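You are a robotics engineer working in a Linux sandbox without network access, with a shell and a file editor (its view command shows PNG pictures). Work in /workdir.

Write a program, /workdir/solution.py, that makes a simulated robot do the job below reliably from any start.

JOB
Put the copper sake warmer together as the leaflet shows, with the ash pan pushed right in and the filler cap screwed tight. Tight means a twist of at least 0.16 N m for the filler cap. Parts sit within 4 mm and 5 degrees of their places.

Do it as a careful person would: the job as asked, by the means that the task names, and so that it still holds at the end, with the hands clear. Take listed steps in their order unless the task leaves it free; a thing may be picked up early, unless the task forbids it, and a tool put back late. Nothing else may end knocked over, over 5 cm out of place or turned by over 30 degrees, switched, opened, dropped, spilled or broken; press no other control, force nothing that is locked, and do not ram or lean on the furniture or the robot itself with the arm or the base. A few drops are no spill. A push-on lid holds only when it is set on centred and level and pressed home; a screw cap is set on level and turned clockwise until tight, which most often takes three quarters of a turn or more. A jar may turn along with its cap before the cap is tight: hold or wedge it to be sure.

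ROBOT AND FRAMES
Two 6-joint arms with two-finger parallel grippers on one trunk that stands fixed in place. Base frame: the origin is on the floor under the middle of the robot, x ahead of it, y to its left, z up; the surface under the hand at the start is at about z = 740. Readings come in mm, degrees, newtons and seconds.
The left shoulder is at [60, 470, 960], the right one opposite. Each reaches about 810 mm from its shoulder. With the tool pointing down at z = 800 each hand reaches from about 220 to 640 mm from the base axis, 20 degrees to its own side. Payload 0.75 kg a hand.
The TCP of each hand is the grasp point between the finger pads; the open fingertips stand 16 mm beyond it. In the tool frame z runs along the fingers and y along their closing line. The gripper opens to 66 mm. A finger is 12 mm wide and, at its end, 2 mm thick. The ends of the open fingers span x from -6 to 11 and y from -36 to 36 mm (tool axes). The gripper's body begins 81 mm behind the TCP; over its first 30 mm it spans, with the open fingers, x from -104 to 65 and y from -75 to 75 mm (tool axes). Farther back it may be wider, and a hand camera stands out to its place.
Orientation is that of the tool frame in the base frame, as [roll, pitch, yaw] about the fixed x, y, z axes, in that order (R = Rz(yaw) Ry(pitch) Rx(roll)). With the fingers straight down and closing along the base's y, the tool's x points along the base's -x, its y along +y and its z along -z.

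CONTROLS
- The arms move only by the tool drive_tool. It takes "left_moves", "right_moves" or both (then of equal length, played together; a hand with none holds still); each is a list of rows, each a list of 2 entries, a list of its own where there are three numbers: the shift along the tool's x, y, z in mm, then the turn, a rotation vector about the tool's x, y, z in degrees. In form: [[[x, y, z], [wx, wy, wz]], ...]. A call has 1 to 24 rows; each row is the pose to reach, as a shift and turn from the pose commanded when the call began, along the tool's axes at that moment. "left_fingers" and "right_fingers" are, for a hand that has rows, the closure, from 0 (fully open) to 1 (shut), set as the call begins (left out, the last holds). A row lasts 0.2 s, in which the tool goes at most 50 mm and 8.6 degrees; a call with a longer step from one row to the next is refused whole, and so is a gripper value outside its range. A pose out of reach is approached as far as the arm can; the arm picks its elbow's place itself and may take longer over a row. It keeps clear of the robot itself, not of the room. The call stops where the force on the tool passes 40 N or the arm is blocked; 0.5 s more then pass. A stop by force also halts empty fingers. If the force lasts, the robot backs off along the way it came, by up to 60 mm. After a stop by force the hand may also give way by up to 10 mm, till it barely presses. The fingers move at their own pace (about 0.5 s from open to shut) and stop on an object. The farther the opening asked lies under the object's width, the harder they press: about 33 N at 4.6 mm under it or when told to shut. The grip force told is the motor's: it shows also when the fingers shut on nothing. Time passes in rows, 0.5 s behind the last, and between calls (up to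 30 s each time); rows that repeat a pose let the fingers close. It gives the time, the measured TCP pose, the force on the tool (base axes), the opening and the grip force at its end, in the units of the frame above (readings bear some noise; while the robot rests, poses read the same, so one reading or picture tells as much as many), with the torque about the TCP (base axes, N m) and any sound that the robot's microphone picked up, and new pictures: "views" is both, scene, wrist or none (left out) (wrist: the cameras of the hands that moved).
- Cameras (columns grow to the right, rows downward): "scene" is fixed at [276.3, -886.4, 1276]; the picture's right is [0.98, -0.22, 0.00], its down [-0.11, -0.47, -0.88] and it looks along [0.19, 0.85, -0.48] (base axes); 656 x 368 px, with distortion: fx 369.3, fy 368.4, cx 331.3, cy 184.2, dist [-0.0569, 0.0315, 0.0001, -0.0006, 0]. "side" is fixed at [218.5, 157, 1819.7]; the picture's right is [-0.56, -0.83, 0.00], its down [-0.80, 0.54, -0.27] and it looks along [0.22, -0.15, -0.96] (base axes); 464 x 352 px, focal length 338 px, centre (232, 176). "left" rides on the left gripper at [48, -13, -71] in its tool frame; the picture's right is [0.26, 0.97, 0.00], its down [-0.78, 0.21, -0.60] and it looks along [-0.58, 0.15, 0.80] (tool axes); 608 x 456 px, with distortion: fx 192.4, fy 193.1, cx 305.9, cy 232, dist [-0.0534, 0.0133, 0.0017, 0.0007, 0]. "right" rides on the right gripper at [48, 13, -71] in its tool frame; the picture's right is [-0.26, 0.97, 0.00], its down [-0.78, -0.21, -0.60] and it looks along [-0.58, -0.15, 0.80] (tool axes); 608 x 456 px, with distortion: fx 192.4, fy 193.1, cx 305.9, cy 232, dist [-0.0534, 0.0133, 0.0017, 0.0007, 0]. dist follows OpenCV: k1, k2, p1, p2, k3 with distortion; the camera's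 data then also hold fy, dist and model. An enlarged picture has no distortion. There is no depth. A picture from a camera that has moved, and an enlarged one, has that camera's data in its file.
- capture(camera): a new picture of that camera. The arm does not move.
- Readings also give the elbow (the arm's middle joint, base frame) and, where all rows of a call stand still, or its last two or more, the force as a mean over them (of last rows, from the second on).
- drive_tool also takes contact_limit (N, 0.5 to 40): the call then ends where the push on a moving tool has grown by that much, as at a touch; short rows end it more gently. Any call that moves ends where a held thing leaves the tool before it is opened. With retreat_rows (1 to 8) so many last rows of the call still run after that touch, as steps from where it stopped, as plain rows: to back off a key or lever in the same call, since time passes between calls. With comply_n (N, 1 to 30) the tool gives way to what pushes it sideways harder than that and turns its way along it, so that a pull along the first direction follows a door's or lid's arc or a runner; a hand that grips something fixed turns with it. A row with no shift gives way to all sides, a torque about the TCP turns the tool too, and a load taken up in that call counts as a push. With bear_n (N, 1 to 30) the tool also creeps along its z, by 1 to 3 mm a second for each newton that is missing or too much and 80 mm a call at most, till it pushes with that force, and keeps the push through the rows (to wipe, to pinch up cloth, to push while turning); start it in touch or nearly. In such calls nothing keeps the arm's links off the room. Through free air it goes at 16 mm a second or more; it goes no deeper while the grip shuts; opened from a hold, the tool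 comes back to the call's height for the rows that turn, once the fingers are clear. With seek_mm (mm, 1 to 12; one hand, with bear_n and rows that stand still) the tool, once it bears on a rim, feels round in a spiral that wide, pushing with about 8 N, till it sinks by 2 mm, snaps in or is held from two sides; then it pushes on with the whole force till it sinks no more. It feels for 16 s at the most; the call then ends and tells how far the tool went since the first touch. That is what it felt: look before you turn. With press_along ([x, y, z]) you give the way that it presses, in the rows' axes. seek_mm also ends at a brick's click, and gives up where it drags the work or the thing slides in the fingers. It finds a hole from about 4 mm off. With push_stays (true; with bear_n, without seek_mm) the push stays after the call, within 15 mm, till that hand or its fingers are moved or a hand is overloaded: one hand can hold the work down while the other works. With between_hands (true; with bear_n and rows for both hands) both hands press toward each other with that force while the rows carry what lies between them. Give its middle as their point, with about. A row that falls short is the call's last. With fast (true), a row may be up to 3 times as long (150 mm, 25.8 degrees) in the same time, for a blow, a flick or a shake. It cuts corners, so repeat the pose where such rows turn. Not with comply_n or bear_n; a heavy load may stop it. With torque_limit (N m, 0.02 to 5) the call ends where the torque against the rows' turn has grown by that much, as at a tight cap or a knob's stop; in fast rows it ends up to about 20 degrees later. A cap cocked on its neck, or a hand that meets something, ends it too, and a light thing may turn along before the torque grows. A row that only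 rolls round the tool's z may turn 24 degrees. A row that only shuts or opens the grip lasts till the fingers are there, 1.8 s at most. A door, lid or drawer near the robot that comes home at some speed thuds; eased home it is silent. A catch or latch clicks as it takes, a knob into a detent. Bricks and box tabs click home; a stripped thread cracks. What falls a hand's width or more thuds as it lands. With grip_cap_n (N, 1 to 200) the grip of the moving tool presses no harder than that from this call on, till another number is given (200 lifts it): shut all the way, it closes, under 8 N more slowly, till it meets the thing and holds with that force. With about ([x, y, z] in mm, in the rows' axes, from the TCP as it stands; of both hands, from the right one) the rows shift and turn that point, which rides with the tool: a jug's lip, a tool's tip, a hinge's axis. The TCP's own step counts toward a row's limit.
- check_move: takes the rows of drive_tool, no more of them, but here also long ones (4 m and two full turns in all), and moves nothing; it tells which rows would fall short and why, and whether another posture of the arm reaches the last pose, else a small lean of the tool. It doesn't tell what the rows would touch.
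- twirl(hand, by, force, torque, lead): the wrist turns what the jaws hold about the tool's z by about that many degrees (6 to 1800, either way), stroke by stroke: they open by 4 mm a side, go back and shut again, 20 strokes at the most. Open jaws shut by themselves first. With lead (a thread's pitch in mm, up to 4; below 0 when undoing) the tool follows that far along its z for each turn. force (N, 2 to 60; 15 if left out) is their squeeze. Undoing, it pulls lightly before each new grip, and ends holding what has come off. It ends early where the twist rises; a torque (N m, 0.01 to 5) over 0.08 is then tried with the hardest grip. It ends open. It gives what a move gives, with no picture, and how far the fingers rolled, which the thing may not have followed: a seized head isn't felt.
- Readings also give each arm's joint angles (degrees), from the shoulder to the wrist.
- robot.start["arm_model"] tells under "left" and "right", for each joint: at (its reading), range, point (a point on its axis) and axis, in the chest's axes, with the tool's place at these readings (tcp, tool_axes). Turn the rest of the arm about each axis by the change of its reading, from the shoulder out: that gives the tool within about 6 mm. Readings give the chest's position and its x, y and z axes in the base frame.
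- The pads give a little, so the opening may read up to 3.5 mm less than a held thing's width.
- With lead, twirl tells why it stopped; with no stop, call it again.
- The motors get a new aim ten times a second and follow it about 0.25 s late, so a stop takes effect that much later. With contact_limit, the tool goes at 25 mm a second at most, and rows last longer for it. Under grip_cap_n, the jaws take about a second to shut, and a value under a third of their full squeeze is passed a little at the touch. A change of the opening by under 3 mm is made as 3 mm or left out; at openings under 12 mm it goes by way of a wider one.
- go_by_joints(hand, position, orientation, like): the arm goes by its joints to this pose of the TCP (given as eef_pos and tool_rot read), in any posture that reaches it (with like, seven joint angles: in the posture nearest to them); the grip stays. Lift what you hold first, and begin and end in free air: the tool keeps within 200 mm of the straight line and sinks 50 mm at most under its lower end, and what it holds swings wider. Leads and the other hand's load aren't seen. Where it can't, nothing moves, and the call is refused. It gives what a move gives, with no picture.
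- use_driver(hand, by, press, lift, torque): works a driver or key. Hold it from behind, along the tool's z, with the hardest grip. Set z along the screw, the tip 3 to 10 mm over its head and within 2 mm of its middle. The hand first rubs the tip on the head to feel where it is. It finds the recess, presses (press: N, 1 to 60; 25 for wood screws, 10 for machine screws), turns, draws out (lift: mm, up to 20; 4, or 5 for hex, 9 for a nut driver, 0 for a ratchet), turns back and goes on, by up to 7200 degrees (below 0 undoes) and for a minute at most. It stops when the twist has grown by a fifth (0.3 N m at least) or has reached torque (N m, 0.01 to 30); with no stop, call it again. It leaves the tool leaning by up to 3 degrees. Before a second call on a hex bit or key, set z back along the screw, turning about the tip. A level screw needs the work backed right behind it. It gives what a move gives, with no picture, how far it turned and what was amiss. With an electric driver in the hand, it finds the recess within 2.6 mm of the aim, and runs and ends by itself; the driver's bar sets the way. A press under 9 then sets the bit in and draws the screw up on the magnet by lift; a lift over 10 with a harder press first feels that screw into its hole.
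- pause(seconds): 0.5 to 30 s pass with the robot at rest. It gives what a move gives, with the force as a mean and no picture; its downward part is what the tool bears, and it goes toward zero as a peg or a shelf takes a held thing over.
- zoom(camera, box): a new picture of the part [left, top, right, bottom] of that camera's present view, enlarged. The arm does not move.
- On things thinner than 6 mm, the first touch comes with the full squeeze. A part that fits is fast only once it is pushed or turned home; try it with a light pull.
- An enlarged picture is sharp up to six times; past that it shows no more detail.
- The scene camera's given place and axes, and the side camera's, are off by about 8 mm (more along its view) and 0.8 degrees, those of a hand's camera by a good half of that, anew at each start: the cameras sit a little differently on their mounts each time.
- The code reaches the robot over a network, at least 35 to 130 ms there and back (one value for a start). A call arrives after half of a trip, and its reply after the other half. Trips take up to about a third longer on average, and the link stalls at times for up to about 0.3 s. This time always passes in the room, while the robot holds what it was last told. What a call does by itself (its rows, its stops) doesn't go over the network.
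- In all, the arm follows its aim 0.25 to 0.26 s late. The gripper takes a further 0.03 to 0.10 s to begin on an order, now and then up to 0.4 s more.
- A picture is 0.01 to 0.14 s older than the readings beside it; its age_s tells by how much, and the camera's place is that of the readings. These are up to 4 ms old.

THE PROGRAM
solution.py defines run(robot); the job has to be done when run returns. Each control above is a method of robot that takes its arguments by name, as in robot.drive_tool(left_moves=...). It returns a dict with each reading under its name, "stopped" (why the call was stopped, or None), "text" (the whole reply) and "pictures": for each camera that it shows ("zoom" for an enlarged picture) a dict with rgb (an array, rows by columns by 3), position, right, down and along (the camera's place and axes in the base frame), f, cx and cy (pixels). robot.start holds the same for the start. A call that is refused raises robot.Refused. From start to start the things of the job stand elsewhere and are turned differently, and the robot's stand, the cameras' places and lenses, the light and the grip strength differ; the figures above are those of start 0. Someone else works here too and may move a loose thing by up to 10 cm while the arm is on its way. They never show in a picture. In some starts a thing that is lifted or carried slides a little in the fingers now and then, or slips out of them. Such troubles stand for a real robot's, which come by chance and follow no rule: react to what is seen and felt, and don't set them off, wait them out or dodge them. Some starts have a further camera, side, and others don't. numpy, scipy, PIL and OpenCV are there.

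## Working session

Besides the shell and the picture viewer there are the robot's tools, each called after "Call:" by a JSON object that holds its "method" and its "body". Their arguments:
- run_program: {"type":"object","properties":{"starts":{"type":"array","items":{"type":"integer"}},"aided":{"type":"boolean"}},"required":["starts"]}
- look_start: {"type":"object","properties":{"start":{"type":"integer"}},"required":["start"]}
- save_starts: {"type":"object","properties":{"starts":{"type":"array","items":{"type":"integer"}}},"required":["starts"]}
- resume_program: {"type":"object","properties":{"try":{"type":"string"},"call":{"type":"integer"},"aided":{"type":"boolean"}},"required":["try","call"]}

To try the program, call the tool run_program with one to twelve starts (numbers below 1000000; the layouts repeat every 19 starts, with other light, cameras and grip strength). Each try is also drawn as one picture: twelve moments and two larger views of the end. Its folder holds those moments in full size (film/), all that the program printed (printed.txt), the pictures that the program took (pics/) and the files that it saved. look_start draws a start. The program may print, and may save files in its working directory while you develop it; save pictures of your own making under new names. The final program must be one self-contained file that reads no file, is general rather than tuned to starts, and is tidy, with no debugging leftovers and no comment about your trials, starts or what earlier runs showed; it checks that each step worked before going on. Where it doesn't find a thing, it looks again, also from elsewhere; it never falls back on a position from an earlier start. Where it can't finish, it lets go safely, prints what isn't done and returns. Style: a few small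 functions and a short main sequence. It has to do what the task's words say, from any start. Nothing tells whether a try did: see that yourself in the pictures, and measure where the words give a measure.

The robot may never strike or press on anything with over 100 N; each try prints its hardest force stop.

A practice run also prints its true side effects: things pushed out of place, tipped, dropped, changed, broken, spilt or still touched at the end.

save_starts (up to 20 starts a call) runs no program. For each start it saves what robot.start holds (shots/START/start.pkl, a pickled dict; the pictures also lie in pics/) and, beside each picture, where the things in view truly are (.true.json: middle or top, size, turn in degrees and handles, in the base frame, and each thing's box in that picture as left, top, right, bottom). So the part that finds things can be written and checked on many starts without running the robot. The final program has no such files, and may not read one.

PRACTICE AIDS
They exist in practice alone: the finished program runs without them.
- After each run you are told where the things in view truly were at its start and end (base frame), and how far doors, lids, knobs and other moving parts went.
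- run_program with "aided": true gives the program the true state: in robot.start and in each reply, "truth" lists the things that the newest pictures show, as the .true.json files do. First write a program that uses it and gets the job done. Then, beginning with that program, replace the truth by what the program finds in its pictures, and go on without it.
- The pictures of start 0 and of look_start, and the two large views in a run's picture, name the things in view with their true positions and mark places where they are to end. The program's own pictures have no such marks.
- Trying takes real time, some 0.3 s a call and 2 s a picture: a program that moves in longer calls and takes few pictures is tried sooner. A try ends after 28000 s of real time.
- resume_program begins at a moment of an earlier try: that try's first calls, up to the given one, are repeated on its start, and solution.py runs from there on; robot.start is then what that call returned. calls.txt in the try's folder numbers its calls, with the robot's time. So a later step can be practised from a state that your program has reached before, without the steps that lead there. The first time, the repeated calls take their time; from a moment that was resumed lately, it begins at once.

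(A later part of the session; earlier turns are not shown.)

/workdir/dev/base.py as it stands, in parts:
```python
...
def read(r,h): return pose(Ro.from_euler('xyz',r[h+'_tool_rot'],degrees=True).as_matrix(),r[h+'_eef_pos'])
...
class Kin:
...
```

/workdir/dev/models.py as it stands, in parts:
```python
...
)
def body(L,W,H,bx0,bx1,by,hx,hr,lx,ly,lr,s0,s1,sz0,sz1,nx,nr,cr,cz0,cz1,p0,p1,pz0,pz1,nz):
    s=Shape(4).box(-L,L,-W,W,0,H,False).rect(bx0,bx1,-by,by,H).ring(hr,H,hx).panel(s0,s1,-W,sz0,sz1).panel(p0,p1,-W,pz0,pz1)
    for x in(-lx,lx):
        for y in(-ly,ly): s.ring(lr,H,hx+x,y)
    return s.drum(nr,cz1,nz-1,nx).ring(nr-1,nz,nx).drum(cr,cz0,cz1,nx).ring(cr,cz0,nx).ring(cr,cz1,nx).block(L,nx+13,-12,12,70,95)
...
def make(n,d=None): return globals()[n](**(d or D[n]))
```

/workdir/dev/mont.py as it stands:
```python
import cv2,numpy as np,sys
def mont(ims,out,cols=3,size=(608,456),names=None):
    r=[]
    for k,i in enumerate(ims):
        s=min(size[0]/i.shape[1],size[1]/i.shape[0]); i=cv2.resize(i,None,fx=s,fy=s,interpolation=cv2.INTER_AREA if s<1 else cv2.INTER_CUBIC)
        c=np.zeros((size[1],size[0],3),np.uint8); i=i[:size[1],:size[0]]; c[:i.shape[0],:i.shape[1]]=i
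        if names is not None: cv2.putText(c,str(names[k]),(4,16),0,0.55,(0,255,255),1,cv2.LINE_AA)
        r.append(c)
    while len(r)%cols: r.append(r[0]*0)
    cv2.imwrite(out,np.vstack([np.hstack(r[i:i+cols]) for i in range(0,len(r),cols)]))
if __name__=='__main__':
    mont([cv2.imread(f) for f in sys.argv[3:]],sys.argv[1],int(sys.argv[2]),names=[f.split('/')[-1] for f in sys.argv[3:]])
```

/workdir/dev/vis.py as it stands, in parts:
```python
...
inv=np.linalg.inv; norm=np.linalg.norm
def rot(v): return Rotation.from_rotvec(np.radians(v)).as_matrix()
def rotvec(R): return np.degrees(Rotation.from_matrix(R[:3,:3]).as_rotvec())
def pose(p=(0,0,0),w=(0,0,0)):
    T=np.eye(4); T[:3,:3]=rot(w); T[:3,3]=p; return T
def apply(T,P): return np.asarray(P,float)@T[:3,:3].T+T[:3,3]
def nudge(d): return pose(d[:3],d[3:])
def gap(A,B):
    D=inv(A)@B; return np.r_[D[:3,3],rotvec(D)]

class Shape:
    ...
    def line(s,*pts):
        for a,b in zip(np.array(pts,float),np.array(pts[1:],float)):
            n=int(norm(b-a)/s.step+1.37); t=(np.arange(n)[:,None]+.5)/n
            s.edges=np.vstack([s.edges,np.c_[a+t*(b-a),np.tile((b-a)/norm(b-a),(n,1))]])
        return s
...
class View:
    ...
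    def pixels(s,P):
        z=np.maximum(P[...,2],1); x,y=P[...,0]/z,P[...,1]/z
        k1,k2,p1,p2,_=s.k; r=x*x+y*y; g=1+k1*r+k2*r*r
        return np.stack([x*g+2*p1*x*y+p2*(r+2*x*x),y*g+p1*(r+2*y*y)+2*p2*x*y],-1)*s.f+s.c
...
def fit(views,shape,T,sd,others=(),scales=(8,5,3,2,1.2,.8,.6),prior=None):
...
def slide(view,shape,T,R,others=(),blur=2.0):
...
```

```bash
cd /workdir; ls -la runs/007_start1 | head -20; du -sh runs/007_start1; df -h /workdir | tail -1; python3 -c "
import pickle,sys,cv2
sys.path.insert(0,'dev')
from mont import mont
L=pickle.load(open('runs/007_start1/log.pkl','rb'))
ims=[];n=[]
for i,e in enumerate(L[2:16]):
    for k,p in e[2].get('pictures',{}).items():
        ims.append(p['rgb'][:,:,::-1]); n.append(f'{i+2} {k} {p[\"rgb\"].shape} f{p[\"f\"]:.0f}')
mont(ims[:9],'/tmp/a.png',3,(500,375),n)
print([(t['name'],t.get('box')) for t in L[4][2]['truth']])
print({k:v for k,v in L[4][2]['pictures']['zoom'].items() if k!='rgb'},L[4][2]['text'])
"
```

```text
total 152376
drwxr-xr-x  4 agent agent      4096 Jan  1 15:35 .
drwxr-xr-x 10 agent agent      4096 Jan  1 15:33 ..
-rw-r--r--  1 agent agent      3197 Jan  1  1970 calls.txt
drwxr-xr-x  2 agent agent      4096 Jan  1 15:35 film
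-rw-r--r--  1 agent agent   1547199 Jan  1  1970 film.png
-rw-r--r--  1 agent agent 154434236 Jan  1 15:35 log.pkl
drwxr-xr-x  2 agent agent     16384 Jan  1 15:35 pics
-rw-r--r--  1 agent agent      7842 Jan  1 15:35 printed.txt
-rw-r--r--  1 agent agent       946 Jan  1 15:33 solution.py
223M	runs/007_start1
/dev/vda        252G  2.3G   79G   3% /
[('copper warmer body', None), ('ash pan', None), ('iron fire pot', None), ('charcoal briquette', None), ('snack grill', None), ('bath cover', None), ('tin beaker', None), ('beaker lid', None), ('tin beaker', None), ('beaker lid', None), ('sake thermometer', None), ('filler cap', None)]
{'position': array([ 384.4,  429.9, 1015.2]), 'right': array([0.6009, 0.7957, 0.0752]), 'down': array([ 0.4481, -0.4133,  0.7928]), 'along': array([ 0.6619, -0.4427, -0.6049]), 'f': 373.0, 'cx': 588.9, 'cy': 477.5, 'age_s': 0.112} 1.94 times; it has an f, cx and cy of its own
```

View /tmp/a.png

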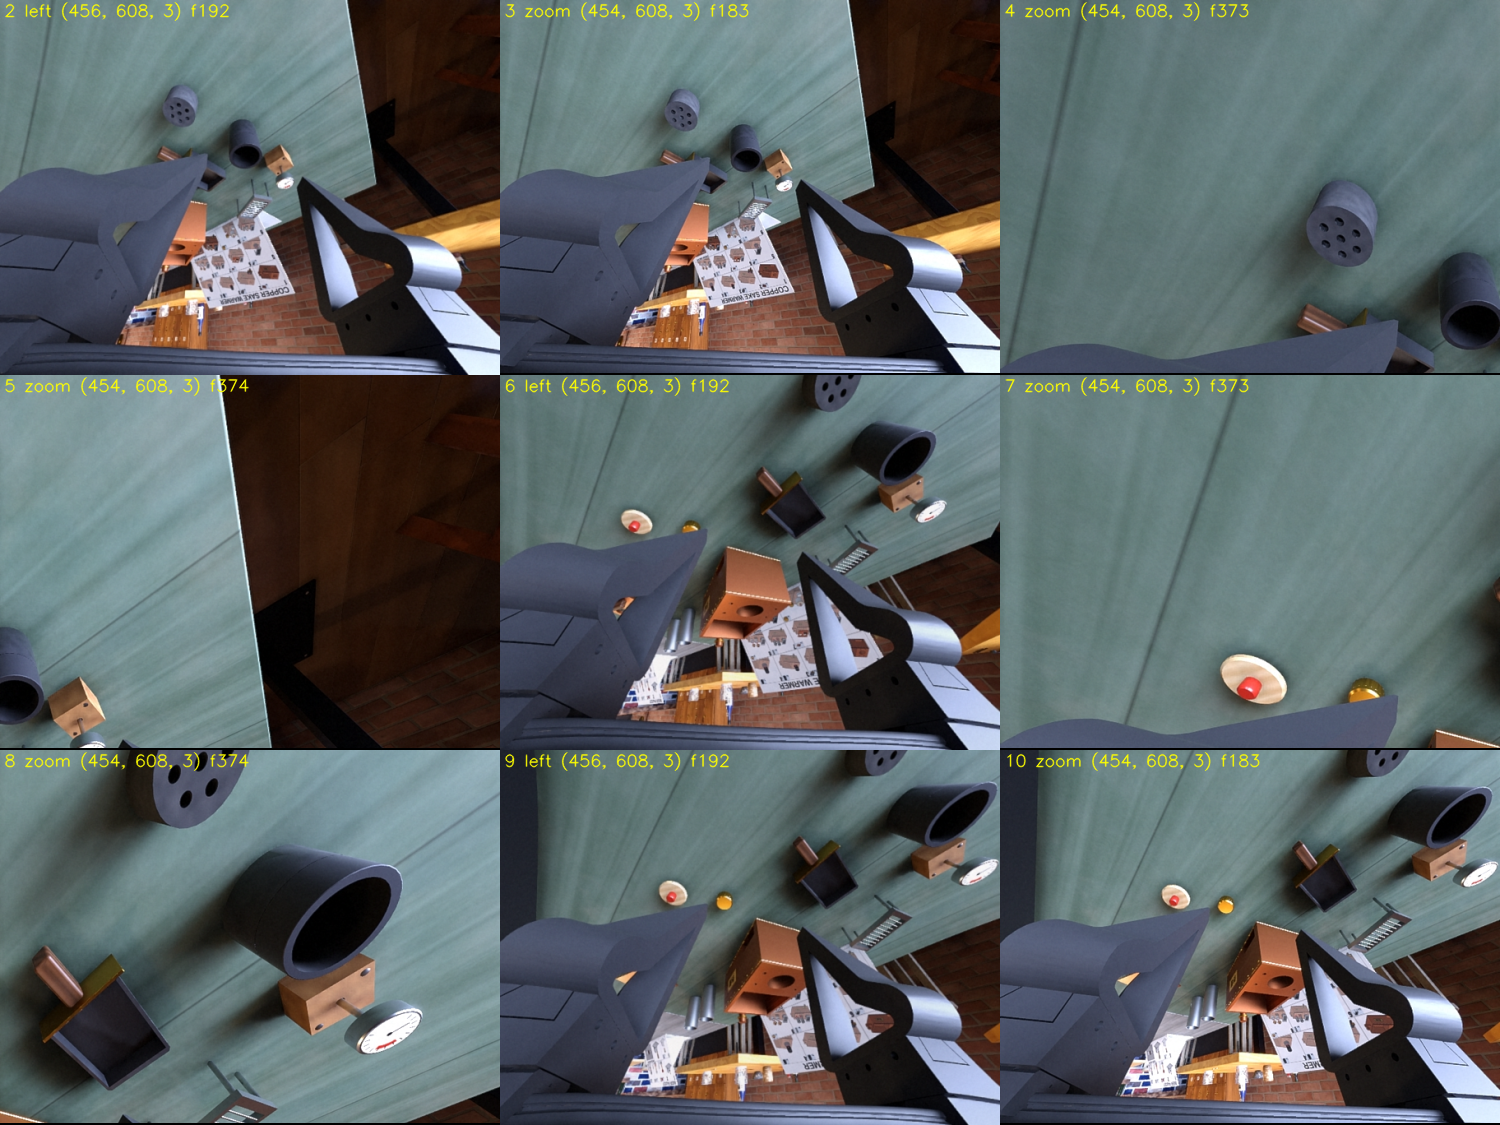

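```bash
cd /workdir/dev; cat > id1.py <<'E'
import pickle,sys,numpy as np
from scipy.optimize import least_squares
from vis import *
import models
from base import Kin,read
np.set_printoptions(precision=2,suppress=True,linewidth=200)
KEY={'copper warmer body':'body','ash pan':'pan','iron fire pot':'pot','charcoal briquette':'briq','snack grill':'grill','bath cover':'cover','tin beaker':'beaker','beaker lid':'lid','sake thermometer':'therm','filler cap':'cap'}
SH={k:models.make(k) for k in models.D}
def tpose(t):
    T=pose([*t['centre'][:2],t['foot_top_z'][0]],[0,0,t['yaw']])
    if KEY[t['name']]=='body': T=T@pose([-27.5,0,0])
    return T
out={}
for s in (0,1,2):
  L=pickle.load(open(f'../runs/007_start{s}/log.pkl','rb'))
  for h in('left','right'):
    K=Kin(L[0][2],h); rec=[]
    for i,e in enumerate(L):
        r=e[2]
        if e[0]=='drive_tool' and h in r.get('pictures',{}):
            v=View(r['pictures'][h]); obs=[]
            for t in r['truth']:
                if t['name'] in KEY and 'box' in t:
                    b=np.array(t['box'],float)
                    if b.min()>0 and b[2]<608 and b[3]<456: obs.append((apply(tpose(t),SH[KEY[t['name']]].corners),b))
            if len(obs)<4: continue
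            def res(d):
                Ti=inv(v.T@nudge(d)); o=[]
                for P,b in obs:
                    U=v.pixels(apply(Ti,P)); o.append(np.r_[U.min(0),U.max(0)]-b)
                return np.concatenate(o)
            f=least_squares(res,np.zeros(6),loss='soft_l1',f_scale=.7)
            q=np.array(r[h+'_joint angles'])[K.k]
            rec.append(dict(i=i,q=q,cam=v.T@nudge(f.x),rd=v.T,tool=read(r,h),n=len(obs),J=f.jac,rms=np.median(abs(f.fun)),cmd=e[3][h]))
            if s==1 and len(rec)<9: print(s,h,i,len(obs),f.x,rec[-1]['rms'].round(2),q)
    out[s,h]=(K,rec)
pickle.dump(out,open('id1.pkl','wb'))
E
python3 id1.py
```

```text
(no output)
```

```bash
cd /workdir/dev; python3 -c "
import pickle
L=pickle.load(open('../runs/007_start1/log.pkl','rb'))
print(L[2][0],L[2][2]['truth'][:3]); print(L[0][2]['truth'][:2]); print(L[2][2]['pictures']['left'].keys())
"; ls ../runs/007_start1/pics | head -8; head -c 600 ../runs/007_start1/pics/002*.json
```

```text
drive_tool [{'name': 'copper warmer body', 'centre': [631.0, -73.0, 809.0], 'size': [305.0, 140.0, 138.0], 'yaw': -67.0, 'tilt': 0, 'foot_top_z': [740.0, 878.0]}, {'name': 'ash pan', 'centre': [512.0, 196.0, 755.0], 'size': [80.0, 147.0, 31.0], 'yaw': -87.0, 'tilt': 0, 'foot_top_z': [740.0, 771.0]}, {'name': 'iron fire pot', 'centre': [527.0, 335.0, 778.0], 'size': [56.0, 56.0, 76.0], 'yaw': -92.0, 'tilt': 0, 'foot_top_z': [740.0, 816.0]}]
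[{'name': 'copper warmer body', 'centre': [631.0, -73.0, 809.0], 'size': [305.0, 140.0, 138.0], 'yaw': -67.0, 'tilt': 0, 'foot_top_z': [740.0, 878.0]}, {'name': 'ash pan', 'centre': [512.0, 196.0, 755.0], 'size': [80.0, 147.0, 31.0], 'yaw': -87.0, 'tilt': 0, 'foot_top_z': [740.0, 771.0]}]
dict_keys(['position', 'right', 'down', 'along', 'f', 'cx', 'cy', 'fy', 'dist', 'model', 'age_s', 'rgb'])
000_left.json
000_left.png
000_right.json
000_right.png
000_scene.json
000_scene.png
000_side.json
000_side.png
{"position": [384.4, 429.9, 1015.2], "right": [0.6009, 0.7957, 0.0753], "down": [0.448, -0.4133, 0.7928], "along": [0.662, -0.4427, -0.6048], "f": 192.4, "cx": 305.9, "cy": 232.0, "fy": 193.1, "dist": [-0.0534, 0.0133, 0.0017, 0.0007, 0], "model": "radial", "age_s": 0.129}
```

```bash
cd /workdir/dev; python3 - <<'E'
import re
s=open('models.py').read()
a=s.index('D=dict('); b=s.index('def body')
s=s[:a]+'''D=dict(
body=dict(L=125.2,W=70,H=122,bx0=-12.5,bx1=116.7,by=61.8,hx=-72,hr=28.7,lx=22,ly=50,lr=3.5,s0=-107.9,s1=-36.8,sz0=7.9,sz1=35.2,nx=165,nr=11,cr=15,cz0=118,cz1=122,p0=18.5,p1=87.5,pz0=45.4,pz1=81.5,nz=137),
pan=dict(w=35,y1=73.5,y0=-22.6,h=24.8,t=3.1,pw=40,pt=2.9,pz0=0,ph=31,hw=6.8,hy=-73,hz0=3,hz1=28),
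pot=dict(r=28,ri=23.2,h=76,r0=27.9),
briq=dict(r=22,h=45,hr=2.9,R=12.5),
grill=dict(a=27,b=56,h=63.7,z0=53.7,ia=19,ib=45,lx=22,ly=50,lr=2.75),
cover=dict(a=69,b=66.9,z0=8.1,z1=11.1,x1=-33,x2=33,hy=24,hr=24.8,tx=36,ty=-37,tr=3.06,k0=-43,k1=-2,ky0=-35.6,ky1=-22.1,kh=34),
beaker=dict(r=24,ri=21,h=116),
lid=dict(r=25,z0=7,z1=11,rt=23,zt=13,kr=7,kz=27,kt=6,h=29),
cap=dict(r=15.5,zt=16,rt=13.5,h=18.5),
therm=dict(r=18,z0=69.7,z1=82.6,rt=16.1,h=84,sr=2.2),
)
'''+s[b:]
open('models.py','w').write(s)
E
cat > id1.py <<'E'
import pickle,sys,numpy as np
from vis import *
import models
from base import Kin,read
np.set_printoptions(precision=2,suppress=True,linewidth=200)
KEY={'copper warmer body':'body','ash pan':'pan','iron fire pot':'pot','charcoal briquette':'briq','snack grill':'grill','bath cover':'cover','tin beaker':'beaker','beaker lid':'lid','sake thermometer':'therm','filler cap':'cap'}
SH={k:models.make(k) for k in models.D}
def tpose(t):
    T=pose([*t['centre'][:2],t['foot_top_z'][0]],[0,0,t['yaw']])
    if KEY[t['name']]=='body': T=T@pose([-27.5,0,0])
    return T
class Scene:
    def __init__(s,truth,v):
        s.items=[(SH[KEY[t['name']]],tpose(t)) for t in truth if t['name'] in KEY and KEY[t['name']]!='therm']
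        eye=v.T[:3,3]; E=[]
        for sh,T in s.items:
            e=sh.outline(apply(inv(T),eye)); E.append(np.c_[apply(T,e[:,:3]),e[:,3:]@T[:3,:3].T])
        E=np.vstack(E); ok=np.ones(len(E),bool)
        for sh,T in s.items: ok[ok]&=~sh.hides(apply(inv(T),E[ok,:3]),apply(inv(T),eye))
        U=v.pixels(apply(inv(v.T),E[:,:3])); ok&=(U[:,1]<200)|((abs(U[:,0]-305)<50)&(U[:,1]<350))
        s.E=E[ok]
    def outline(s,eye): return s.E
    def hides(s,P,eye): return np.zeros(len(P),bool)
if __name__=='__main__':
  out={}
  for s in (0,1,2):
    L=pickle.load(open(f'../runs/007_start{s}/log.pkl','rb')); truth=pickle.load(open('../truth19.pkl','rb'))[s]
    for h in('left','right'):
      K=Kin(L[0][2],h); rec=[]
      for i,e in enumerate(L):
        r=e[2]
        if e[0]=='drive_tool' and h in r.get('pictures',{}):
            v=View(r['pictures'][h]); zs=[]
            for e2 in L[i+1:i+4]:
                if e2[0]!='zoom': break
                zs.append(View(e2[2]['pictures']['zoom']))
            sc=Scene(truth,v); C=v.T[:3,3]
            if len(sc.E)<200: continue
            O=pose(sc.E[:,:3].mean(0)); sc.E[:,:3]-=O[:3,3]; T0=inv(v.T)@O; best=None
            for roll in(-3,0,3):
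                T=slide(v,sc,pose(w=[0,0,roll])@T0,30)
                T,inf=fit([v],sc,T,[15,15,15,4,4,4],scales=(4,3,2,1.5,1,.8))
                if best is None or inf['score']>best[1]['score']: best=T,inf
            T,inf=fit([v]+zs[-2:],sc,best[0],[15,15,15,4,4,4],scales=(1.5,1,.8,.6))
            cam=O@inv(T); q=np.array(r[h+'_joint angles'])[K.k]
            rec.append(dict(i=i,q=q,cam=cam,rd=v.T,tool=read(r,h),O=O,H=inf['H'],score=inf['score'],n=inf['n'],cmd=e[3][h]))
            if s==1 and h=='left': print(s,h,i,inf['n'],round(inf['score'],2),gap(v.T,cam),q)
      out[s,h]=(K,rec)
  pickle.dump(out,open('id1.pkl','wb'))
E
time python3 id1.py
```

```text
1 left 2 1610 0.58 [ -4.23  -2.6  -11.7   -1.08   1.37   3.25] [  9.6  -0.9 112.3   4.6  52.6 -45.2]
1 left 6 2552 0.63 [-6.54 -0.48 -6.96 -1.64  0.91  2.67] [ 39.7  13.6  95.4  -2.3  59.7 -15.5]
1 left 9 2658 0.67 [-7.45 -1.27 -6.26 -1.91  1.26  2.54] [ 46.4  17.   87.4  -1.6  67.5 -11.5]
1 left 13 5019 0.68 [ -3.91  -6.86 -10.63  -3.14  -1.35   0.84] [47.4  4.  89.6 -6.  65.9 39.2]
1 left 16 3096 0.62 [ -3.62 -11.11 -15.23  -2.63  -2.47   0.43] [ 51.7  28.4  58.8 -16.   64.3  66.9]
1 left 20 2155 0.69 [  0.58  -9.17 -12.25  -2.98  -2.18  -1.3 ] [25.1 31.3 49.4 -2.  95.8 76.9]
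1 left 23 2714 0.68 [-7.11 -2.12 -9.41 -2.02  2.67  1.45] [ 14.1  34.5  42.    0.6 108.4 -18.3]
1 left 27 1933 0.58 [-6.01 -2.36 -8.35 -3.06 -0.69  2.08] [ 23.2   5.  108.8 -24.4  37.4  -3.7]
1 left 30 2064 0.74 [-4.89 -0.64 -4.27 -2.4   0.88  0.77] [47.6 14.5 73.1  1.9 95.3 14. ]
1 left 34 1462 0.65 [ -8.25  -6.58 -16.22  -3.13  -0.39   2.66] [13.2  9.5 86.7  7.7 51.1 16. ]
1 left 37 1571 0.75 [-4.58 -3.35 -6.47 -2.56 -0.05  1.18] [51.7 23.  80.9  0.  75.9 20.9]
1 left 41 2970 0.68 [ -7.93  -2.24 -12.1   -3.27  -0.44   1.83] [ 38.1  -4.1 107.2 -20.3  59.6  20.8]
1 left 44 2892 0.72 [-2.51 -8.54 -9.23 -3.54 -0.71  1.25] [39.4 12.4 92.8  2.3 66.9 27.8]
1 left 48 3465 0.68 [ -3.92  -6.31 -10.43  -3.36   0.15   1.9 ] [ 32.2  -9.1 109.   -5.9  65.7   7.7]
1 left 51 4674 0.69 [ -3.94  -7.54 -10.44  -3.36  -0.21   1.53] [36.   6.2 87.6 -0.6 68.8 16.5]
1 left 55 2864 0.67 [-7.94 -0.3  -8.33 -2.69  0.32  2.39] [ 65.   23.4  76.9 -16.   61.3  -4.8]
1 left 58 1553 0.66 [ -9.69  -5.2  -17.2   -3.62  -1.31   1.79] [ 25.7   8.4  90.3 -18.8  58.3  41.7]
1 left 62 3866 0.64 [ -6.7   -4.85 -17.95  -0.61  -3.29   0.63] [ 63.6   0.8 113.7 -37.4  50.9  98.5]
1 left 65 2697 0.69 [-5.63  1.3  -7.06 -0.6   1.86  2.77] [ 32.8  31.8  63.8   1.3  74.6 -38.8]
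1 left 69 2653 0.68 [-7.97  1.32 -9.47 -0.79  2.45  2.67] [ 25.4  34.7  47.3   0.1  83.6 -41.6]
1 left 72 2173 0.64 [ -2.24  -4.08 -12.54  -3.43  -0.34   1.41] [ 12.7 -18.9 116.7  -3.   68.9  28.5]
1 left 76 950 0.73 [ -3.08  -4.93 -10.59  -2.87   0.18   1.98] [ 21.6  -7.7 122.   -5.3  59.4   8.8]
1 left 79 1832 0.63 [-4.88 -6.97 -9.67 -3.6   0.42  0.72] [19.3 17.6 75.2  2.3 90.7 29.7]
1 left 83 2833 0.65 [-6.01 -3.23 -8.13 -2.76 -0.29  1.74] [46.9 16.3 88.7 -9.7 63.9 15.1]
1 left 86 2456 0.65 [ -5.47  -8.01 -14.5   -3.2   -1.01   2.5 ] [ 14.9  -5.9 110.5   5.9  42.4  16.4]
1 left 90 1764 0.66 [-10.97  -4.1  -11.29  -2.85  -0.12   0.7 ] [37.7  0.1 99.9 -1.9 78.1 53.9]
real	0m27.294s
user	0m26.408s
sys	0m1.084s
```

```bash
cd /workdir/dev; cat > id2.py <<'E'
import pickle,numpy as np
from vis import *
from scipy.optimize import least_squares
np.set_printoptions(precision=2,suppress=True,linewidth=220)
D=pickle.load(open('id1.pkl','rb'))
def grav(K,q):
    T,J=K.fk(q,True); 
    W=T[:3,3]-200*T[:3,2]
    # potential of point masses along the arm
    def pot(q):
        T=np.eye(4); z=0
        pts={2:(K.pt[2]*.5+K.pt[1]*.5,.8),4:(K.pt[2]*.5+K.pt[4]*.5,.8),6:(K.pt[4]*.45+K.T0[:3,3]*.55,.9)}
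        for k,(a,p,d) in enumerate(zip(K.ax,K.pt,q-K.at)):
            R=rot(a*d); M=np.eye(4); M[:3,:3]=R; M[:3,3]=p-R@p; T=T@M
            if k+1 in pts: z+=apply(T,pts[k+1][0])[2]*pts[k+1][1]
        return z*9.81e-3
    return np.array([(pot(q+e*.1)-pot(q))/np.radians(.1) for e in np.eye(6)])
for (s,h),(K,rec) in D.items():
    rec=[r for r in rec if r['score']>.5]
    for r in rec:
        r['g']=grav(K,r['q']); r['lag']=K.ik(r['cmd'],r['q'])-K.ik(r['tool'],r['q']); r['F']=inv(K.fk(r['q']))
        S=inv(r['H'])+np.diag([.3,.3,.3,.05,.05,.05])**2; r['W']=np.linalg.cholesky(inv(S)).T
    print(s,h,len(rec))
    for name,use in(('offs',[]),('flex',['flex']),('flex+base',['flex','base']),('+gain',['flex','base','gain']),('+sign',['flex','base','sign']),('+lag',['flex','base','lag']),('+sin',['flex','base','sin'])):
        blocks={'dq':[3]*6,'mount':[8,8,8,1,1,1],'flex':[.01,.5,.5,2,2,2],'base':[3,3,3,.3,.3,.01],'gain':[.03]*6,'sign':[.5]*6,'lag':[.5]*6,'sin':[2]*12}
        keys=['dq','mount']+use; sd=np.concatenate([blocks[k] for k in keys])
        def split(x):
            o={k:np.zeros(len(b)) for k,b in blocks.items()}; i=0
            for k in keys: o[k]=x[i:i+len(blocks[k])]; i+=len(blocks[k])
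            return o
        def pred(p,r):
            q=r['q']; dq=p['dq']-p['flex']*r['g']+p['gain']*(q-K.at)+p['sign']*np.sign(r['g'])*(abs(r['g'])>.01)+p['lag']*r['lag']+p['sin'][:6]*np.sin(np.radians(q))+p['sin'][6:]*np.cos(np.radians(q))
            B=pose(K.pt[1])@nudge(p['base'])@pose(-K.pt[1])
            return B@K.fk(q+dq)@r['F']@r['rd']@nudge(p['mount'])
        def res(x):
            p=split(x); return np.r_[np.concatenate([r['W']@gap(inv(r['cam'])@r['O'],inv(pred(p,r))@r['O']) for r in rec]),x/sd]
        f=least_squares(res,np.zeros(len(sd)),loss='soft_l1',max_nfev=8); p=split(f.x)
        E=np.array([gap(pred(p,r),r['cam']) for r in rec])
        print(f'  {name:10s} cost {f.cost:6.1f} rms',1.48*np.median(abs(E),0),' '.join(f'{k} {p[k]}' for k in (keys if name=='flex+base' else keys[4:])))
E
time python3 id2.py
```

```text
0 left 22
  offs       cost  295.3 rms [2.4 2.8 0.9 0.3 0.4 0.4] 
  flex       cost  746.3 rms [3.1 3.1 1.6 0.7 0.6 0.9] 
  flex+base  cost  782.1 rms [3.  2.2 1.3 0.6 0.5 1.2] dq [ 0.9  0.6 -0.1 -2.8 -0.2 -0.8] mount [-0.2  0.1  0.2 -0.1 -0.4  0.9] flex [ 0.  -0.  -0.2 -0.3 -0.   0. ] base [ 0.1 -0.2 -0.1  1.   0.3 -0.2]
  +gain      cost 2512.1 rms [7.8 7.1 3.7 1.1 0.9 3.1] gain [ 0.  -0.   0.   0.1  0.1  0. ]
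  +sign      cost 1006.2 rms [3.8 3.7 3.9 0.6 0.5 0.6] sign [-0.  -0.1  0.   0.3  0.1  0. ]
  +lag       cost  842.2 rms [5.4 3.8 2.3 0.4 0.6 0.7] lag [ 0.  -0.1  0.1  0.4  0.  -0.2]
  +sin       cost  878.9 rms [4.  2.6 2.9 1.  0.5 0.9] sin [ 0.2 -0.1 -0.1  0.1 -0.1 -0.2  0.3  0.1 -0.1 -1.1 -0.  -0.6]
0 right 26
  offs       cost  384.2 rms [1.8 1.9 1.2 0.3 0.2 0.3] 
  flex       cost  401.9 rms [1.7 2.2 1.4 0.3 0.2 0.3] 
  flex+base  cost  376.9 rms [1.4 2.3 1.5 0.2 0.2 0.2] dq [ 0.6  0.6 -0.  -1.3  0.6  0.5] mount [ 0.2 -0.1  0.2 -0.6 -0.6 -0.1] flex [ 0.  -0.1 -0.2 -0.3 -0.1 -0. ] base [ 0.1  0.2 -0.1 -0.4  0.7 -0.1]
  +gain      cost 1440.8 rms [6.9 4.  2.1 0.5 1.4 1.2] gain [0. 0. 0. 0. 0. 0.]
  +sign      cost  342.2 rms [1.3 2.3 1.2 0.3 0.2 0.2] sign [-0.  -0.4  0.   0.  -0.   0. ]
  +lag       cost  586.7 rms [2.5 2.2 1.5 0.4 0.3 0.4] lag [-0.  -0.1  0.   0.2  0.  -0. ]
  +sin       cost  364.8 rms [1.5 2.4 0.9 0.2 0.2 0.3] sin [ 0.  -0.2 -0.   0.2  0.3  0.2  0.2  0.2 -0.3 -0.6  0.1  0.3]
1 left 26
  offs       cost  824.7 rms [2.7 5.4 5.5 0.8 0.4 0.2] 
  flex       cost 1560.0 rms [ 5.1 10.2  9.7  1.6  0.8  0.6] 
  flex+base  cost 1425.1 rms [3.  8.5 7.3 1.2 0.5 0.4] dq [ 0.6 -0.3 -0.1 -1.2 -0.7 -0. ] mount [-0.1 -0.1 -0.1 -0.2  0.   0.1] flex [-0.  -0.1  0.1  0.1  0.1 -0. ] base [-0.2  0.  -0.   0.6 -0.4 -0.3]
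  +gain      cost 2677.0 rms [13.1 10.   6.1  2.   1.2  1.7] gain [0.  0.  0.  0.1 0.  0. ]
  +sign      cost 1397.7 rms [2.9 9.1 7.6 1.1 0.6 0.5] sign [ 0.   0.2  0.  -0.2  0.   0. ]
  +lag       cost 1730.6 rms [ 5.8 10.7  8.9  1.8  0.8  0.4] lag [-0.1  0.   0.   0.4 -0.   0. ]
  +sin       cost 1198.7 rms [2.9 7.7 6.2 1.  0.5 0.3] sin [ 0.5  0.2 -0.  -0.  -0.5 -0.   0.2 -0.3  0.1 -0.8  0.   0.1]
1 right 3
  offs       cost  217.1 rms [3.  7.3 9.6 1.3 1.2 0.4] 
  flex       cost  774.2 rms [7.8 7.9 5.6 1.4 2.7 6.4] 
  flex+base  cost  767.3 rms [8.1 8.8 6.  1.3 2.8 6.3] dq [ 0.1  0.   0.1 -0.2  0.1 -0.2] mount [-0.  -0.  -0.   0.  -0.  -0.3] flex [ 0.  -0.2  0.3  0.   0.   0. ] base [-0.  -0.  -0.  -0.1 -0.1  0. ]
  +gain      cost  425.3 rms [11.  12.2  5.8  1.9  1.1  3.8] gain [-0.   0.   0.  -0.  -0.   0.1]
  +sign      cost  764.9 rms [ 8.3 10.   6.3  1.5  2.9  6.4] sign [ 0.  -0.  -0.1 -0.1 -0.1  0. ]
  +lag       cost  763.9 rms [8.2 8.8 6.3 1.3 2.8 6.4] lag [ 0.   0.  -0.1 -0.   0.1  0. ]
  +sin       cost  726.6 rms [7.7 8.8 6.5 1.4 2.7 5.8] sin [ 0.1 -0.   0.1 -0.   0.1  0.   0.1  0.  -0.  -0.2  0.  -0.2]
2 left 19
  offs       cost  616.8 rms [3.2 5.1 4.6 0.7 0.3 0.5] 
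  flex       cost 1646.1 rms [7.6 6.7 3.2 1.7 0.8 1.8] 
  flex+base  cost 1765.7 rms [7.3 6.9 3.9 1.8 0.7 1.7] dq [-0.3  0.1 -0.1 -0.8 -0.2 -0.1] mount [ 0.   0.   0.  -0.4  0.3  0.3] flex [-0.   0.2 -0.2 -0.1  0.  -0. ] base [ 0.   0.  -0.   0.4 -0.2  0.1]
  +gain      cost 2733.5 rms [9.6 5.9 7.9 2.1 1.8 1.9] gain [ 0.  -0.   0.   0.1  0.   0. ]
  +sign      cost 1748.9 rms [7.  7.1 3.8 1.9 0.6 1.5] sign [ 0.  -0.1  0.1  0.2  0.1  0. ]
  +lag       cost  901.9 rms [5.2 4.7 3.3 0.5 0.5 0.3] lag [-0.1 -0.3  0.1  0.4  0.1 -0.1]
  +sin       cost 1484.3 rms [9.6 7.  2.7 1.3 0.5 1.5] sin [-0.1 -0.  -0.   0.1 -0.1  0.  -0.2  0.1 -0.  -0.6 -0.  -0.1]
2 right 26
  offs       cost  579.1 rms [2.5 4.3 2.8 0.4 0.2 0.2] 
  flex       cost 1831.0 rms [5.1 3.5 4.5 0.9 1.3 0.5] 
  flex+base  cost 1586.1 rms [6.2 3.3 4.9 0.8 0.6 0.5] dq [ 0.5 -0.1 -0.1  0.5 -0.3 -0.4] mount [-0.  -0.  -0.1  0.1  0.4 -0.2] flex [ 0.   0.  -0.2  0.1 -0.1 -0. ] base [-0.  -0.  -0.   0.2  0.   0.4]
  +gain      cost 2236.4 rms [5.7 4.7 3.6 0.9 1.7 1. ] gain [-0.   0.1  0.  -0.1  0.  -0. ]
  +sign      cost 1450.8 rms [4.5 3.2 4.1 0.8 0.6 0.5] sign [-0.   0.1  0.  -0.4  0.1  0. ]
  +lag       cost 1586.2 rms [5.3 3.1 4.5 0.8 0.6 0.6] lag [-0.   0.1  0.1 -0.1 -0.1  0. ]
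  +sin       cost 1586.4 rms [8.1 4.  5.2 0.6 0.5 0.4] sin [ 0.3  0.1 -0.1 -0.1 -0.2 -0.2  0.2 -0.1  0.1  0.3 -0.1 -0.2]
real	0m21.137s
user	0m21.297s
sys	0m0.032s
```

```bash
cd /workdir/dev; python3 - <<'E'
s=open('id2.py').read()
s=s.replace("f=least_squares(res,np.zeros(len(sd)),loss='soft_l1',max_nfev=8); p=split(f.x)","""x=np.zeros(len(sd))
        for it in range(3):
            r0=res(x); J=np.array([(res(x+e*sd*1e-3)-r0)/1e-3 for e in np.eye(len(sd))]).T; w=np.ones(len(r0)); n=6*len(rec)
            for k in range(8):
                d=np.linalg.lstsq(J*w[:,None],-r0*w,rcond=None)[0]; rr=(r0+J@d)[:n].reshape(-1,6); m=(rr**2).mean(1); w[:n]=np.repeat(1/np.sqrt(1+m/np.median(m)/2),6)
            x+=d*sd
        cost=np.median(m); p=split(x)""").replace("f.cost","cost")
s=s.replace("    for r in rec:\n        r['g']","    if len(rec)<10: continue\n    for r in rec:\n        r['g']")
s+="\n"
open('id2.py','w').write(s)
E
sed -i 's/^for (s,h),(K,rec) in D.items():/np.set_printoptions(precision=2)\nfor (s,h),(K,rec) in D.items():/' id2.py; time python3 id2.py; python3 -c "
import pickle
from vis import *
np.set_printoptions(precision=1,suppress=True)
for r in pickle.load(open('id1.pkl','rb'))[1,'right'][1][:12]: print(round(r['score'],2),gap(r['rd'],r['cam']))"
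```

```text
0 left 22
  offs       cost    6.0 rms [1.62 2.02 0.81 0.31 0.31 0.28] 
  flex       cost    6.6 rms [1.77 2.07 0.86 0.36 0.3  0.33] 
  flex+base  cost    7.7 rms [2.09 1.9  0.89 0.28 0.23 0.33] dq [ 0.81 -0.44  0.1  -2.78  0.35 -1.17] mount [-0.15  1.85  0.57 -0.16  0.01  0.14] flex [-0.    0.   -0.13 -0.47 -0.3   0.09] base [ 0.08 -4.19 -3.99  0.71  0.64 -0.  ]
  +gain      cost    7.6 rms [2.3  2.54 1.   0.27 0.24 0.35] gain [-0.   -0.    0.    0.02 -0.   -0.  ]
  +sign      cost    7.7 rms [2.36 1.97 0.99 0.29 0.24 0.32] sign [ 0.    0.01 -0.01 -0.07  0.04  0.  ]
  +lag       cost    7.3 rms [2.14 2.   1.01 0.25 0.29 0.28] lag [0.15 0.07 0.02 0.02 0.14 0.06]
  +sin       cost    7.2 rms [2.48 2.53 0.94 0.24 0.26 0.3 ] sin [-0.25  0.64  0.41 -1.28 -0.84 -0.04 -0.14 -0.55  0.    1.99  0.11  0.31]
0 right 26
  offs       cost   13.1 rms [1.61 1.82 1.11 0.21 0.17 0.33] 
  flex       cost   11.9 rms [1.48 2.06 1.27 0.18 0.2  0.31] 
  flex+base  cost    7.9 rms [1.31 1.56 0.97 0.19 0.16 0.24] dq [ 0.46 -0.48 -0.97 -1.47  1.11  0.81] mount [-0.66 -0.08 -1.93 -0.78 -0.18 -0.25] flex [ 0.   -0.01  0.09 -0.34 -0.8  -0.18] base [ 2.43  2.35 -1.58 -0.58  1.22  0.  ]
  +gain      cost    6.0 rms [1.27 1.32 0.82 0.2  0.14 0.22] gain [-0.   -0.02  0.01 -0.01  0.   -0.  ]
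  +sign      cost    7.8 rms [1.32 1.56 0.98 0.19 0.16 0.24] sign [-0.    0.01  0.02 -0.01 -0.03  0.  ]
  +lag       cost    6.9 rms [1.61 1.65 0.86 0.19 0.17 0.21] lag [-0.04  0.06  0.18  0.11 -0.06 -0.07]
  +sin       cost    5.6 rms [1.22 1.31 0.74 0.2  0.18 0.17] sin [-0.12 -1.8   0.51 -0.1   0.25  0.01  0.18 -0.38 -0.43 -1.22 -0.1   0.58]
1 left 26
  offs       cost   17.2 rms [2.53 2.42 2.77 0.47 0.36 0.3 ] 
  flex       cost   17.1 rms [2.21 2.27 2.61 0.5  0.36 0.3 ] 
  flex+base  cost    7.3 rms [1.91 1.62 0.91 0.32 0.25 0.25] dq [ 0.55 -0.85  0.41 -2.42 -2.13 -0.14] mount [ -0.5    0.84 -14.35  -0.14   0.16  -0.36] flex [ 0.    0.01 -0.03 -0.49 -0.42 -0.27] base [-4.56 -4.34 -3.98  0.83  0.35 -0.  ]
  +gain      cost    6.2 rms [1.95 1.68 1.13 0.32 0.23 0.27] gain [ 0.   -0.02 -0.   -0.03 -0.01 -0.  ]
  +sign      cost    7.3 rms [1.97 1.64 0.87 0.32 0.25 0.25] sign [-0.    0.02 -0.02 -0.02  0.05  0.  ]
  +lag       cost    5.1 rms [1.94 1.86 1.17 0.31 0.23 0.23] lag [ 0.06  0.12 -0.07  0.03 -0.06  0.04]
  +sin       cost    6.4 rms [2.12 1.65 1.19 0.3  0.26 0.25] sin [-0.08 -0.17 -0.31 -3.08 -0.07 -0.06 -0.29  0.85  0.1   1.65  0.45  0.23]
2 left 19
  offs       cost   16.2 rms [2.86 3.82 3.16 0.48 0.26 0.34] 
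  flex       cost   23.2 rms [2.68 3.48 3.29 0.59 0.3  0.34] 
  flex+base  cost   10.2 rms [2.36 2.4  0.99 0.47 0.27 0.23] dq [ 1.04 -1.5  -2.16 -3.79  1.01  1.85] mount [ 2.1  -2.66  4.   -0.72 -0.32 -0.34] flex [-0.    0.04  0.58  0.35 -0.8  -0.01] base [ 3.85 -6.8  -3.39  0.83  0.68 -0.  ]
  +gain      cost   10.2 rms [2.37 3.13 1.38 0.47 0.18 0.21] gain [ 0.   -0.05  0.   -0.    0.    0.  ]
  +sign      cost   10.3 rms [2.34 2.38 0.97 0.45 0.26 0.23] sign [-0.    0.04  0.06 -0.04 -0.02  0.  ]
  +lag       cost    9.7 rms [2.14 2.79 0.74 0.48 0.26 0.25] lag [-0.16 -0.01  0.12 -0.05 -0.17 -0.09]
  +sin       cost    9.5 rms [2.17 2.79 1.52 0.51 0.2  0.22] sin [ 0.23 -4.22  0.44 -1.07 -0.43  0.01 -0.08 -0.92 -0.13  1.76 -0.52 -0.17]
2 right 26
  offs       cost   19.7 rms [2.49 1.95 1.42 0.38 0.27 0.18] 
  flex       cost   16.1 rms [2.26 2.26 1.49 0.4  0.24 0.24] 
  flex+base  cost    9.2 rms [1.6  1.54 1.38 0.3  0.17 0.19] dq [-0.69  0.29 -0.62  2.14 -2.15 -2.43] mount [ 0.35  7.97 -9.5  -0.26 -0.24 -0.13] flex [-0.   -0.01  0.04 -0.9  -0.87 -0.1 ] base [-7.44 -0.37 -4.91 -0.21  0.13 -0.  ]
  +gain      cost    9.1 rms [1.53 1.72 1.32 0.27 0.21 0.17] gain [-0.   -0.01  0.   -0.01 -0.   -0.  ]
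  +sign      cost    9.1 rms [1.63 1.56 1.42 0.29 0.17 0.18] sign [-0.   -0.01  0.01 -0.02 -0.03  0.  ]
  +lag       cost    9.2 rms [1.58 1.24 1.41 0.29 0.17 0.2 ] lag [ 0.05  0.04  0.12 -0.06  0.15  0.04]
  +sin       cost    9.5 rms [1.46 1.46 1.31 0.28 0.19 0.18] sin [-0.37 -2.95  0.08 -0.65  0.42 -0.14 -0.43 -0.33  0.01 -0.62  0.46  0.07]
0.32 [-13.2  -5.1   2.    0.3   0.6  -0.7]
0.52 [-6.2 -1.6 -5.5  0.4  2.  -7. ]
0.4 [-22.   10.   -1.3   2.6   5.3  -2.9]
0.26 [ 1.8  9.4  0.8 -0.4 -1.7 -4.1]
0.29 [ 2.6  5.7 -2.4 -0.8  0.  -3.3]
0.51 [-8.1  3.4 -7.7 -0.5  1.3 -5.3]
0.37 [ 24.6 -11.1 -15.6  -2.4  -4.5  -7.1]
0.29 [ 6.2  4.2  4.3  1.9 -0.3 -3.9]
0.35 [ 4.7 -6.1 -1.5 -3.5 -0.6 -5.1]
0.3 [-16.9   1.7   1.4  -2.3   1.   -1.3]
0.33 [ 3.2 11.3 -0.8  0.5 -1.2 -4.1]
0.28 [ 8.   1.7  4.2 -0.3  0.1 -2.7]
real	0m10.757s
user	0m10.853s
sys	0m0.060s
```

```bash
cd /workdir/dev; cat > fr1.py <<'E'
import pickle,numpy as np
from vis import *
from base import read
import matplotlib; matplotlib.use('Agg'); import matplotlib.pyplot as plt
def unit(v): return v/norm(v)
def jac(T,S,a=305.8,b=299.9,c=199.8):
    p,z=T[:3,3],T[:3,2]; W=p-c*z; d=norm(W-S); u=(W-S)/d; n=unit(np.cross([0,0,1],u))
    k=(a*a-b*b+d*d)/2/d; E=S+k*u+np.sqrt(max(a*a-k*k,1))*np.cross(u,n); f=unit(W-E)
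    A=np.array([[0,0,1],n,n,f,unit(np.cross(f,z)),z]); P=np.array([S,S,E,W,W,W])
    return np.vstack([np.radians(np.cross(A,p-P)).T,A.T])
def twist(A,B): return np.r_[B[:3,3]-A[:3,3],rotvec(B[:3,:3]@A[:3,:3].T)]
if __name__=='__main__':
  fig,ax=plt.subplots(2,3,figsize=(15,8))
  for s in (0,1,2):
    L=pickle.load(open(f'../runs/007_start{s}/log.pkl','rb'))
    for h,sg in(('left',1),('right',-1)):
        S=np.array([60,470*sg,960]); prev=read(L[0][2],h); rows=[]
        for e in L[1:]:
            if e[0]=='drive_tool' and h+'_moves' in e[1]:
                T=read(e[2],h); J=jac(T,S); lag=np.linalg.solve(J,twist(T,e[3][h])); dq=np.linalg.solve(J,twist(prev,T)); prev=T
                rows.append(np.r_[lag,dq,J[2]])
        r=np.array(rows)
        for j in range(6):
            m=abs(r[:,6+j])>5
            x=r[m,12+j] if j in(1,2,3,4) else r[m,6+j]
            ax.flat[j].scatter(x,r[m,j],c=['rb'[int(v>0)] for v in r[m,6+j]],marker='ox^'[s],s=18); ax.flat[j].grid(True); ax.flat[j].set_title(f'joint {j}')
  plt.tight_layout(); plt.savefig('/tmp/a.png',dpi=80)
E
python3 fr1.py
```

```text
Traceback (most recent call last):
  File "/workdir/dev/fr1.py", line 4, in <module>
    import matplotlib; matplotlib.use('Agg'); import matplotlib.pyplot as plt
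    ^^^^^^^^^^^^^^^^^
ModuleNotFoundError: No module named 'matplotlib'
```

View /tmp/a.png

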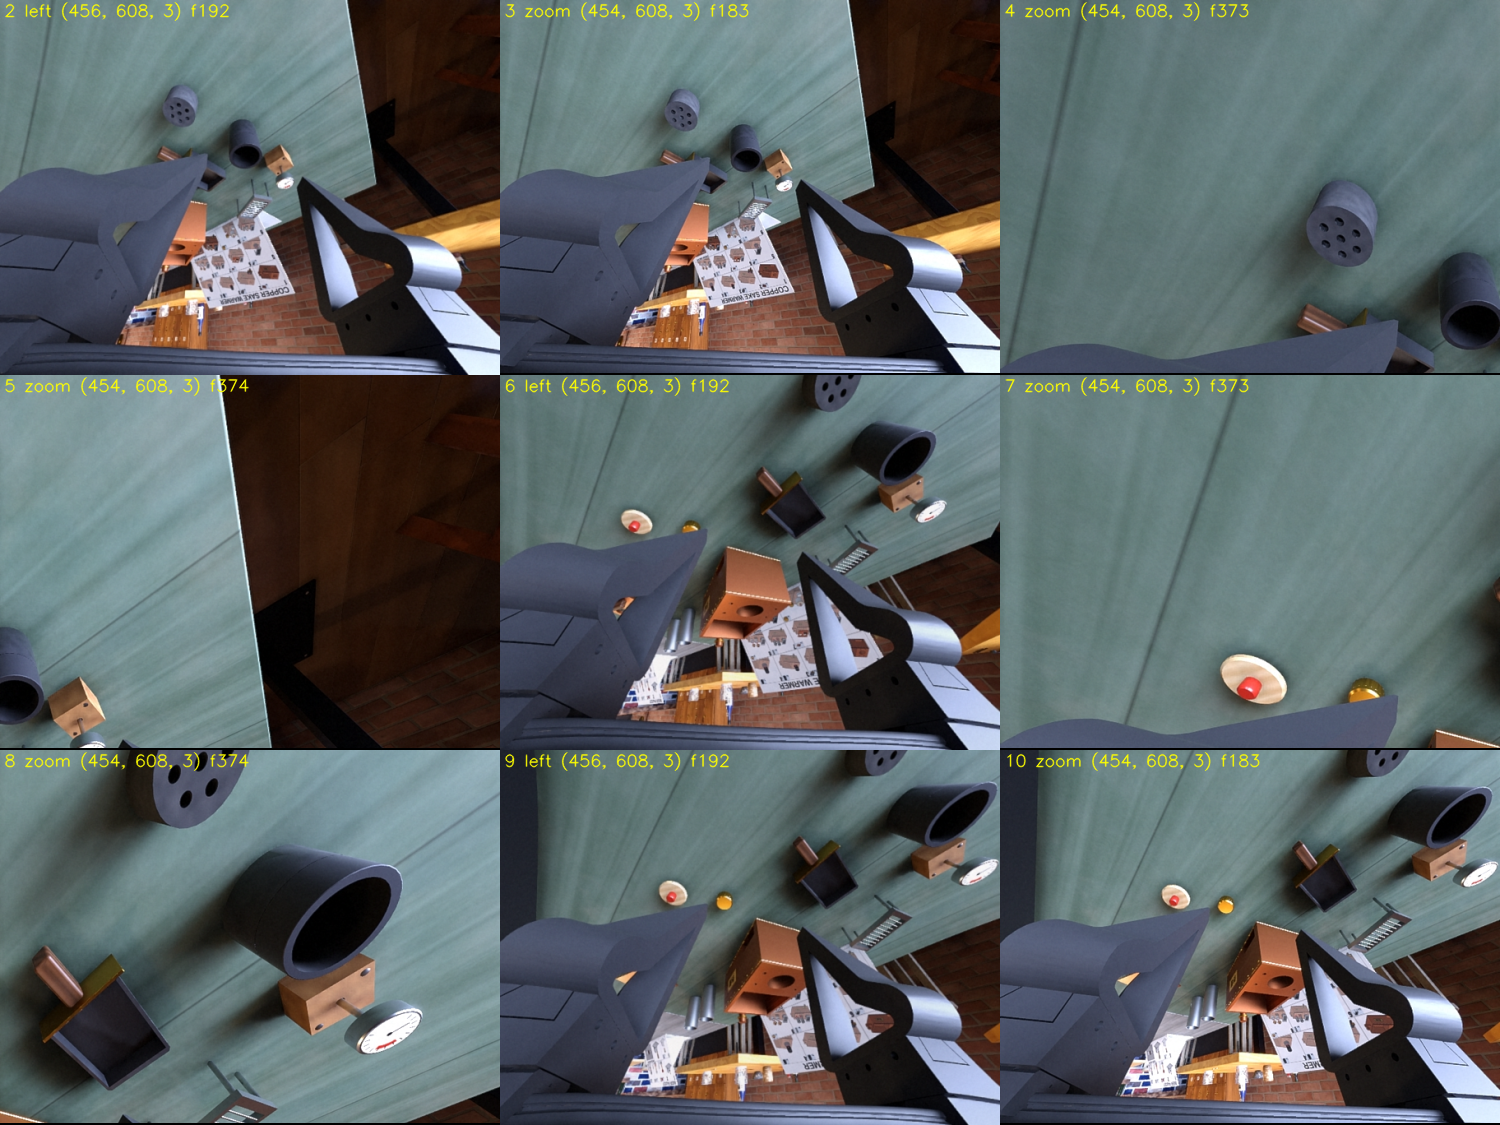

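```bash
cd /workdir/dev; cat > plot.py <<'E'
import numpy as np,cv2
COL=[(0,0,220),(220,0,0),(0,150,0),(0,150,220),(180,0,180),(150,150,0),(0,0,0)]
def panel(series,title='',size=(420,300),line=False):
    w,h=size; im=np.full((h,w,3),255,np.uint8)
    X=np.concatenate([np.asarray(s[0],float) for s in series]); Y=np.concatenate([np.asarray(s[1],float) for s in series])
    if not len(X): return im
    x0,x1,y0,y1=X.min(),X.max()+1e-6,Y.min(),Y.max()+1e-6
    f=lambda x,y:(int(45+(x-x0)/(x1-x0)*(w-55)),int(h-22-(y-y0)/(y1-y0)*(h-42)))
    def ticks(a,b):
        s=10**np.floor(np.log10((b-a)/3)); s*=5 if (b-a)/s>16 else 2 if (b-a)/s>8 else 1
        return np.arange(np.ceil(a/s)*s,b,s)
    for t in ticks(x0,x1): cv2.line(im,f(t,y0),f(t,y1),(220,)*3); cv2.putText(im,f'{t:.3g}',(f(t,y0)[0]-10,h-6),0,.35,(0,0,0))
    for t in ticks(y0,y1): cv2.line(im,f(x0,t),f(x1,t),(220,)*3); cv2.putText(im,f'{t:.3g}',(2,f(x0,t)[1]+3),0,.35,(0,0,0))
    for k,(x,y) in enumerate(series):
        P=[f(a,b) for a,b in zip(x,y)]
        for p in P: cv2.circle(im,p,2,COL[k%7],-1)
        if line: cv2.polylines(im,[np.array(P)],False,COL[k%7])
    cv2.putText(im,title,(50,14),0,.45,(0,0,0)); return im
def save(ps,cols=3,out='/tmp/a.png'):
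    while len(ps)%cols: ps.append(ps[0]*0+255)
    cv2.imwrite(out,np.vstack([np.hstack(ps[i:i+cols]) for i in range(0,len(ps),cols)]))
E
python3 - <<'E'
s=open('fr1.py').read()
s=s.replace("import matplotlib; matplotlib.use('Agg'); import matplotlib.pyplot as plt","import plot").replace("fig,ax=plt.subplots(2,3,figsize=(15,8))","ser=[[] for j in range(6)]")
a=s.index("            ax.flat[j].scatter")
s=s[:a]+"            ser[j].append((x,r[m,j]))\n  plot.save([plot.panel(q,f'joint {j}') for j,q in enumerate(ser)])\n"
open('fr1.py','w').write(s)
E
python3 fr1.py
```

```text
(no output)
```

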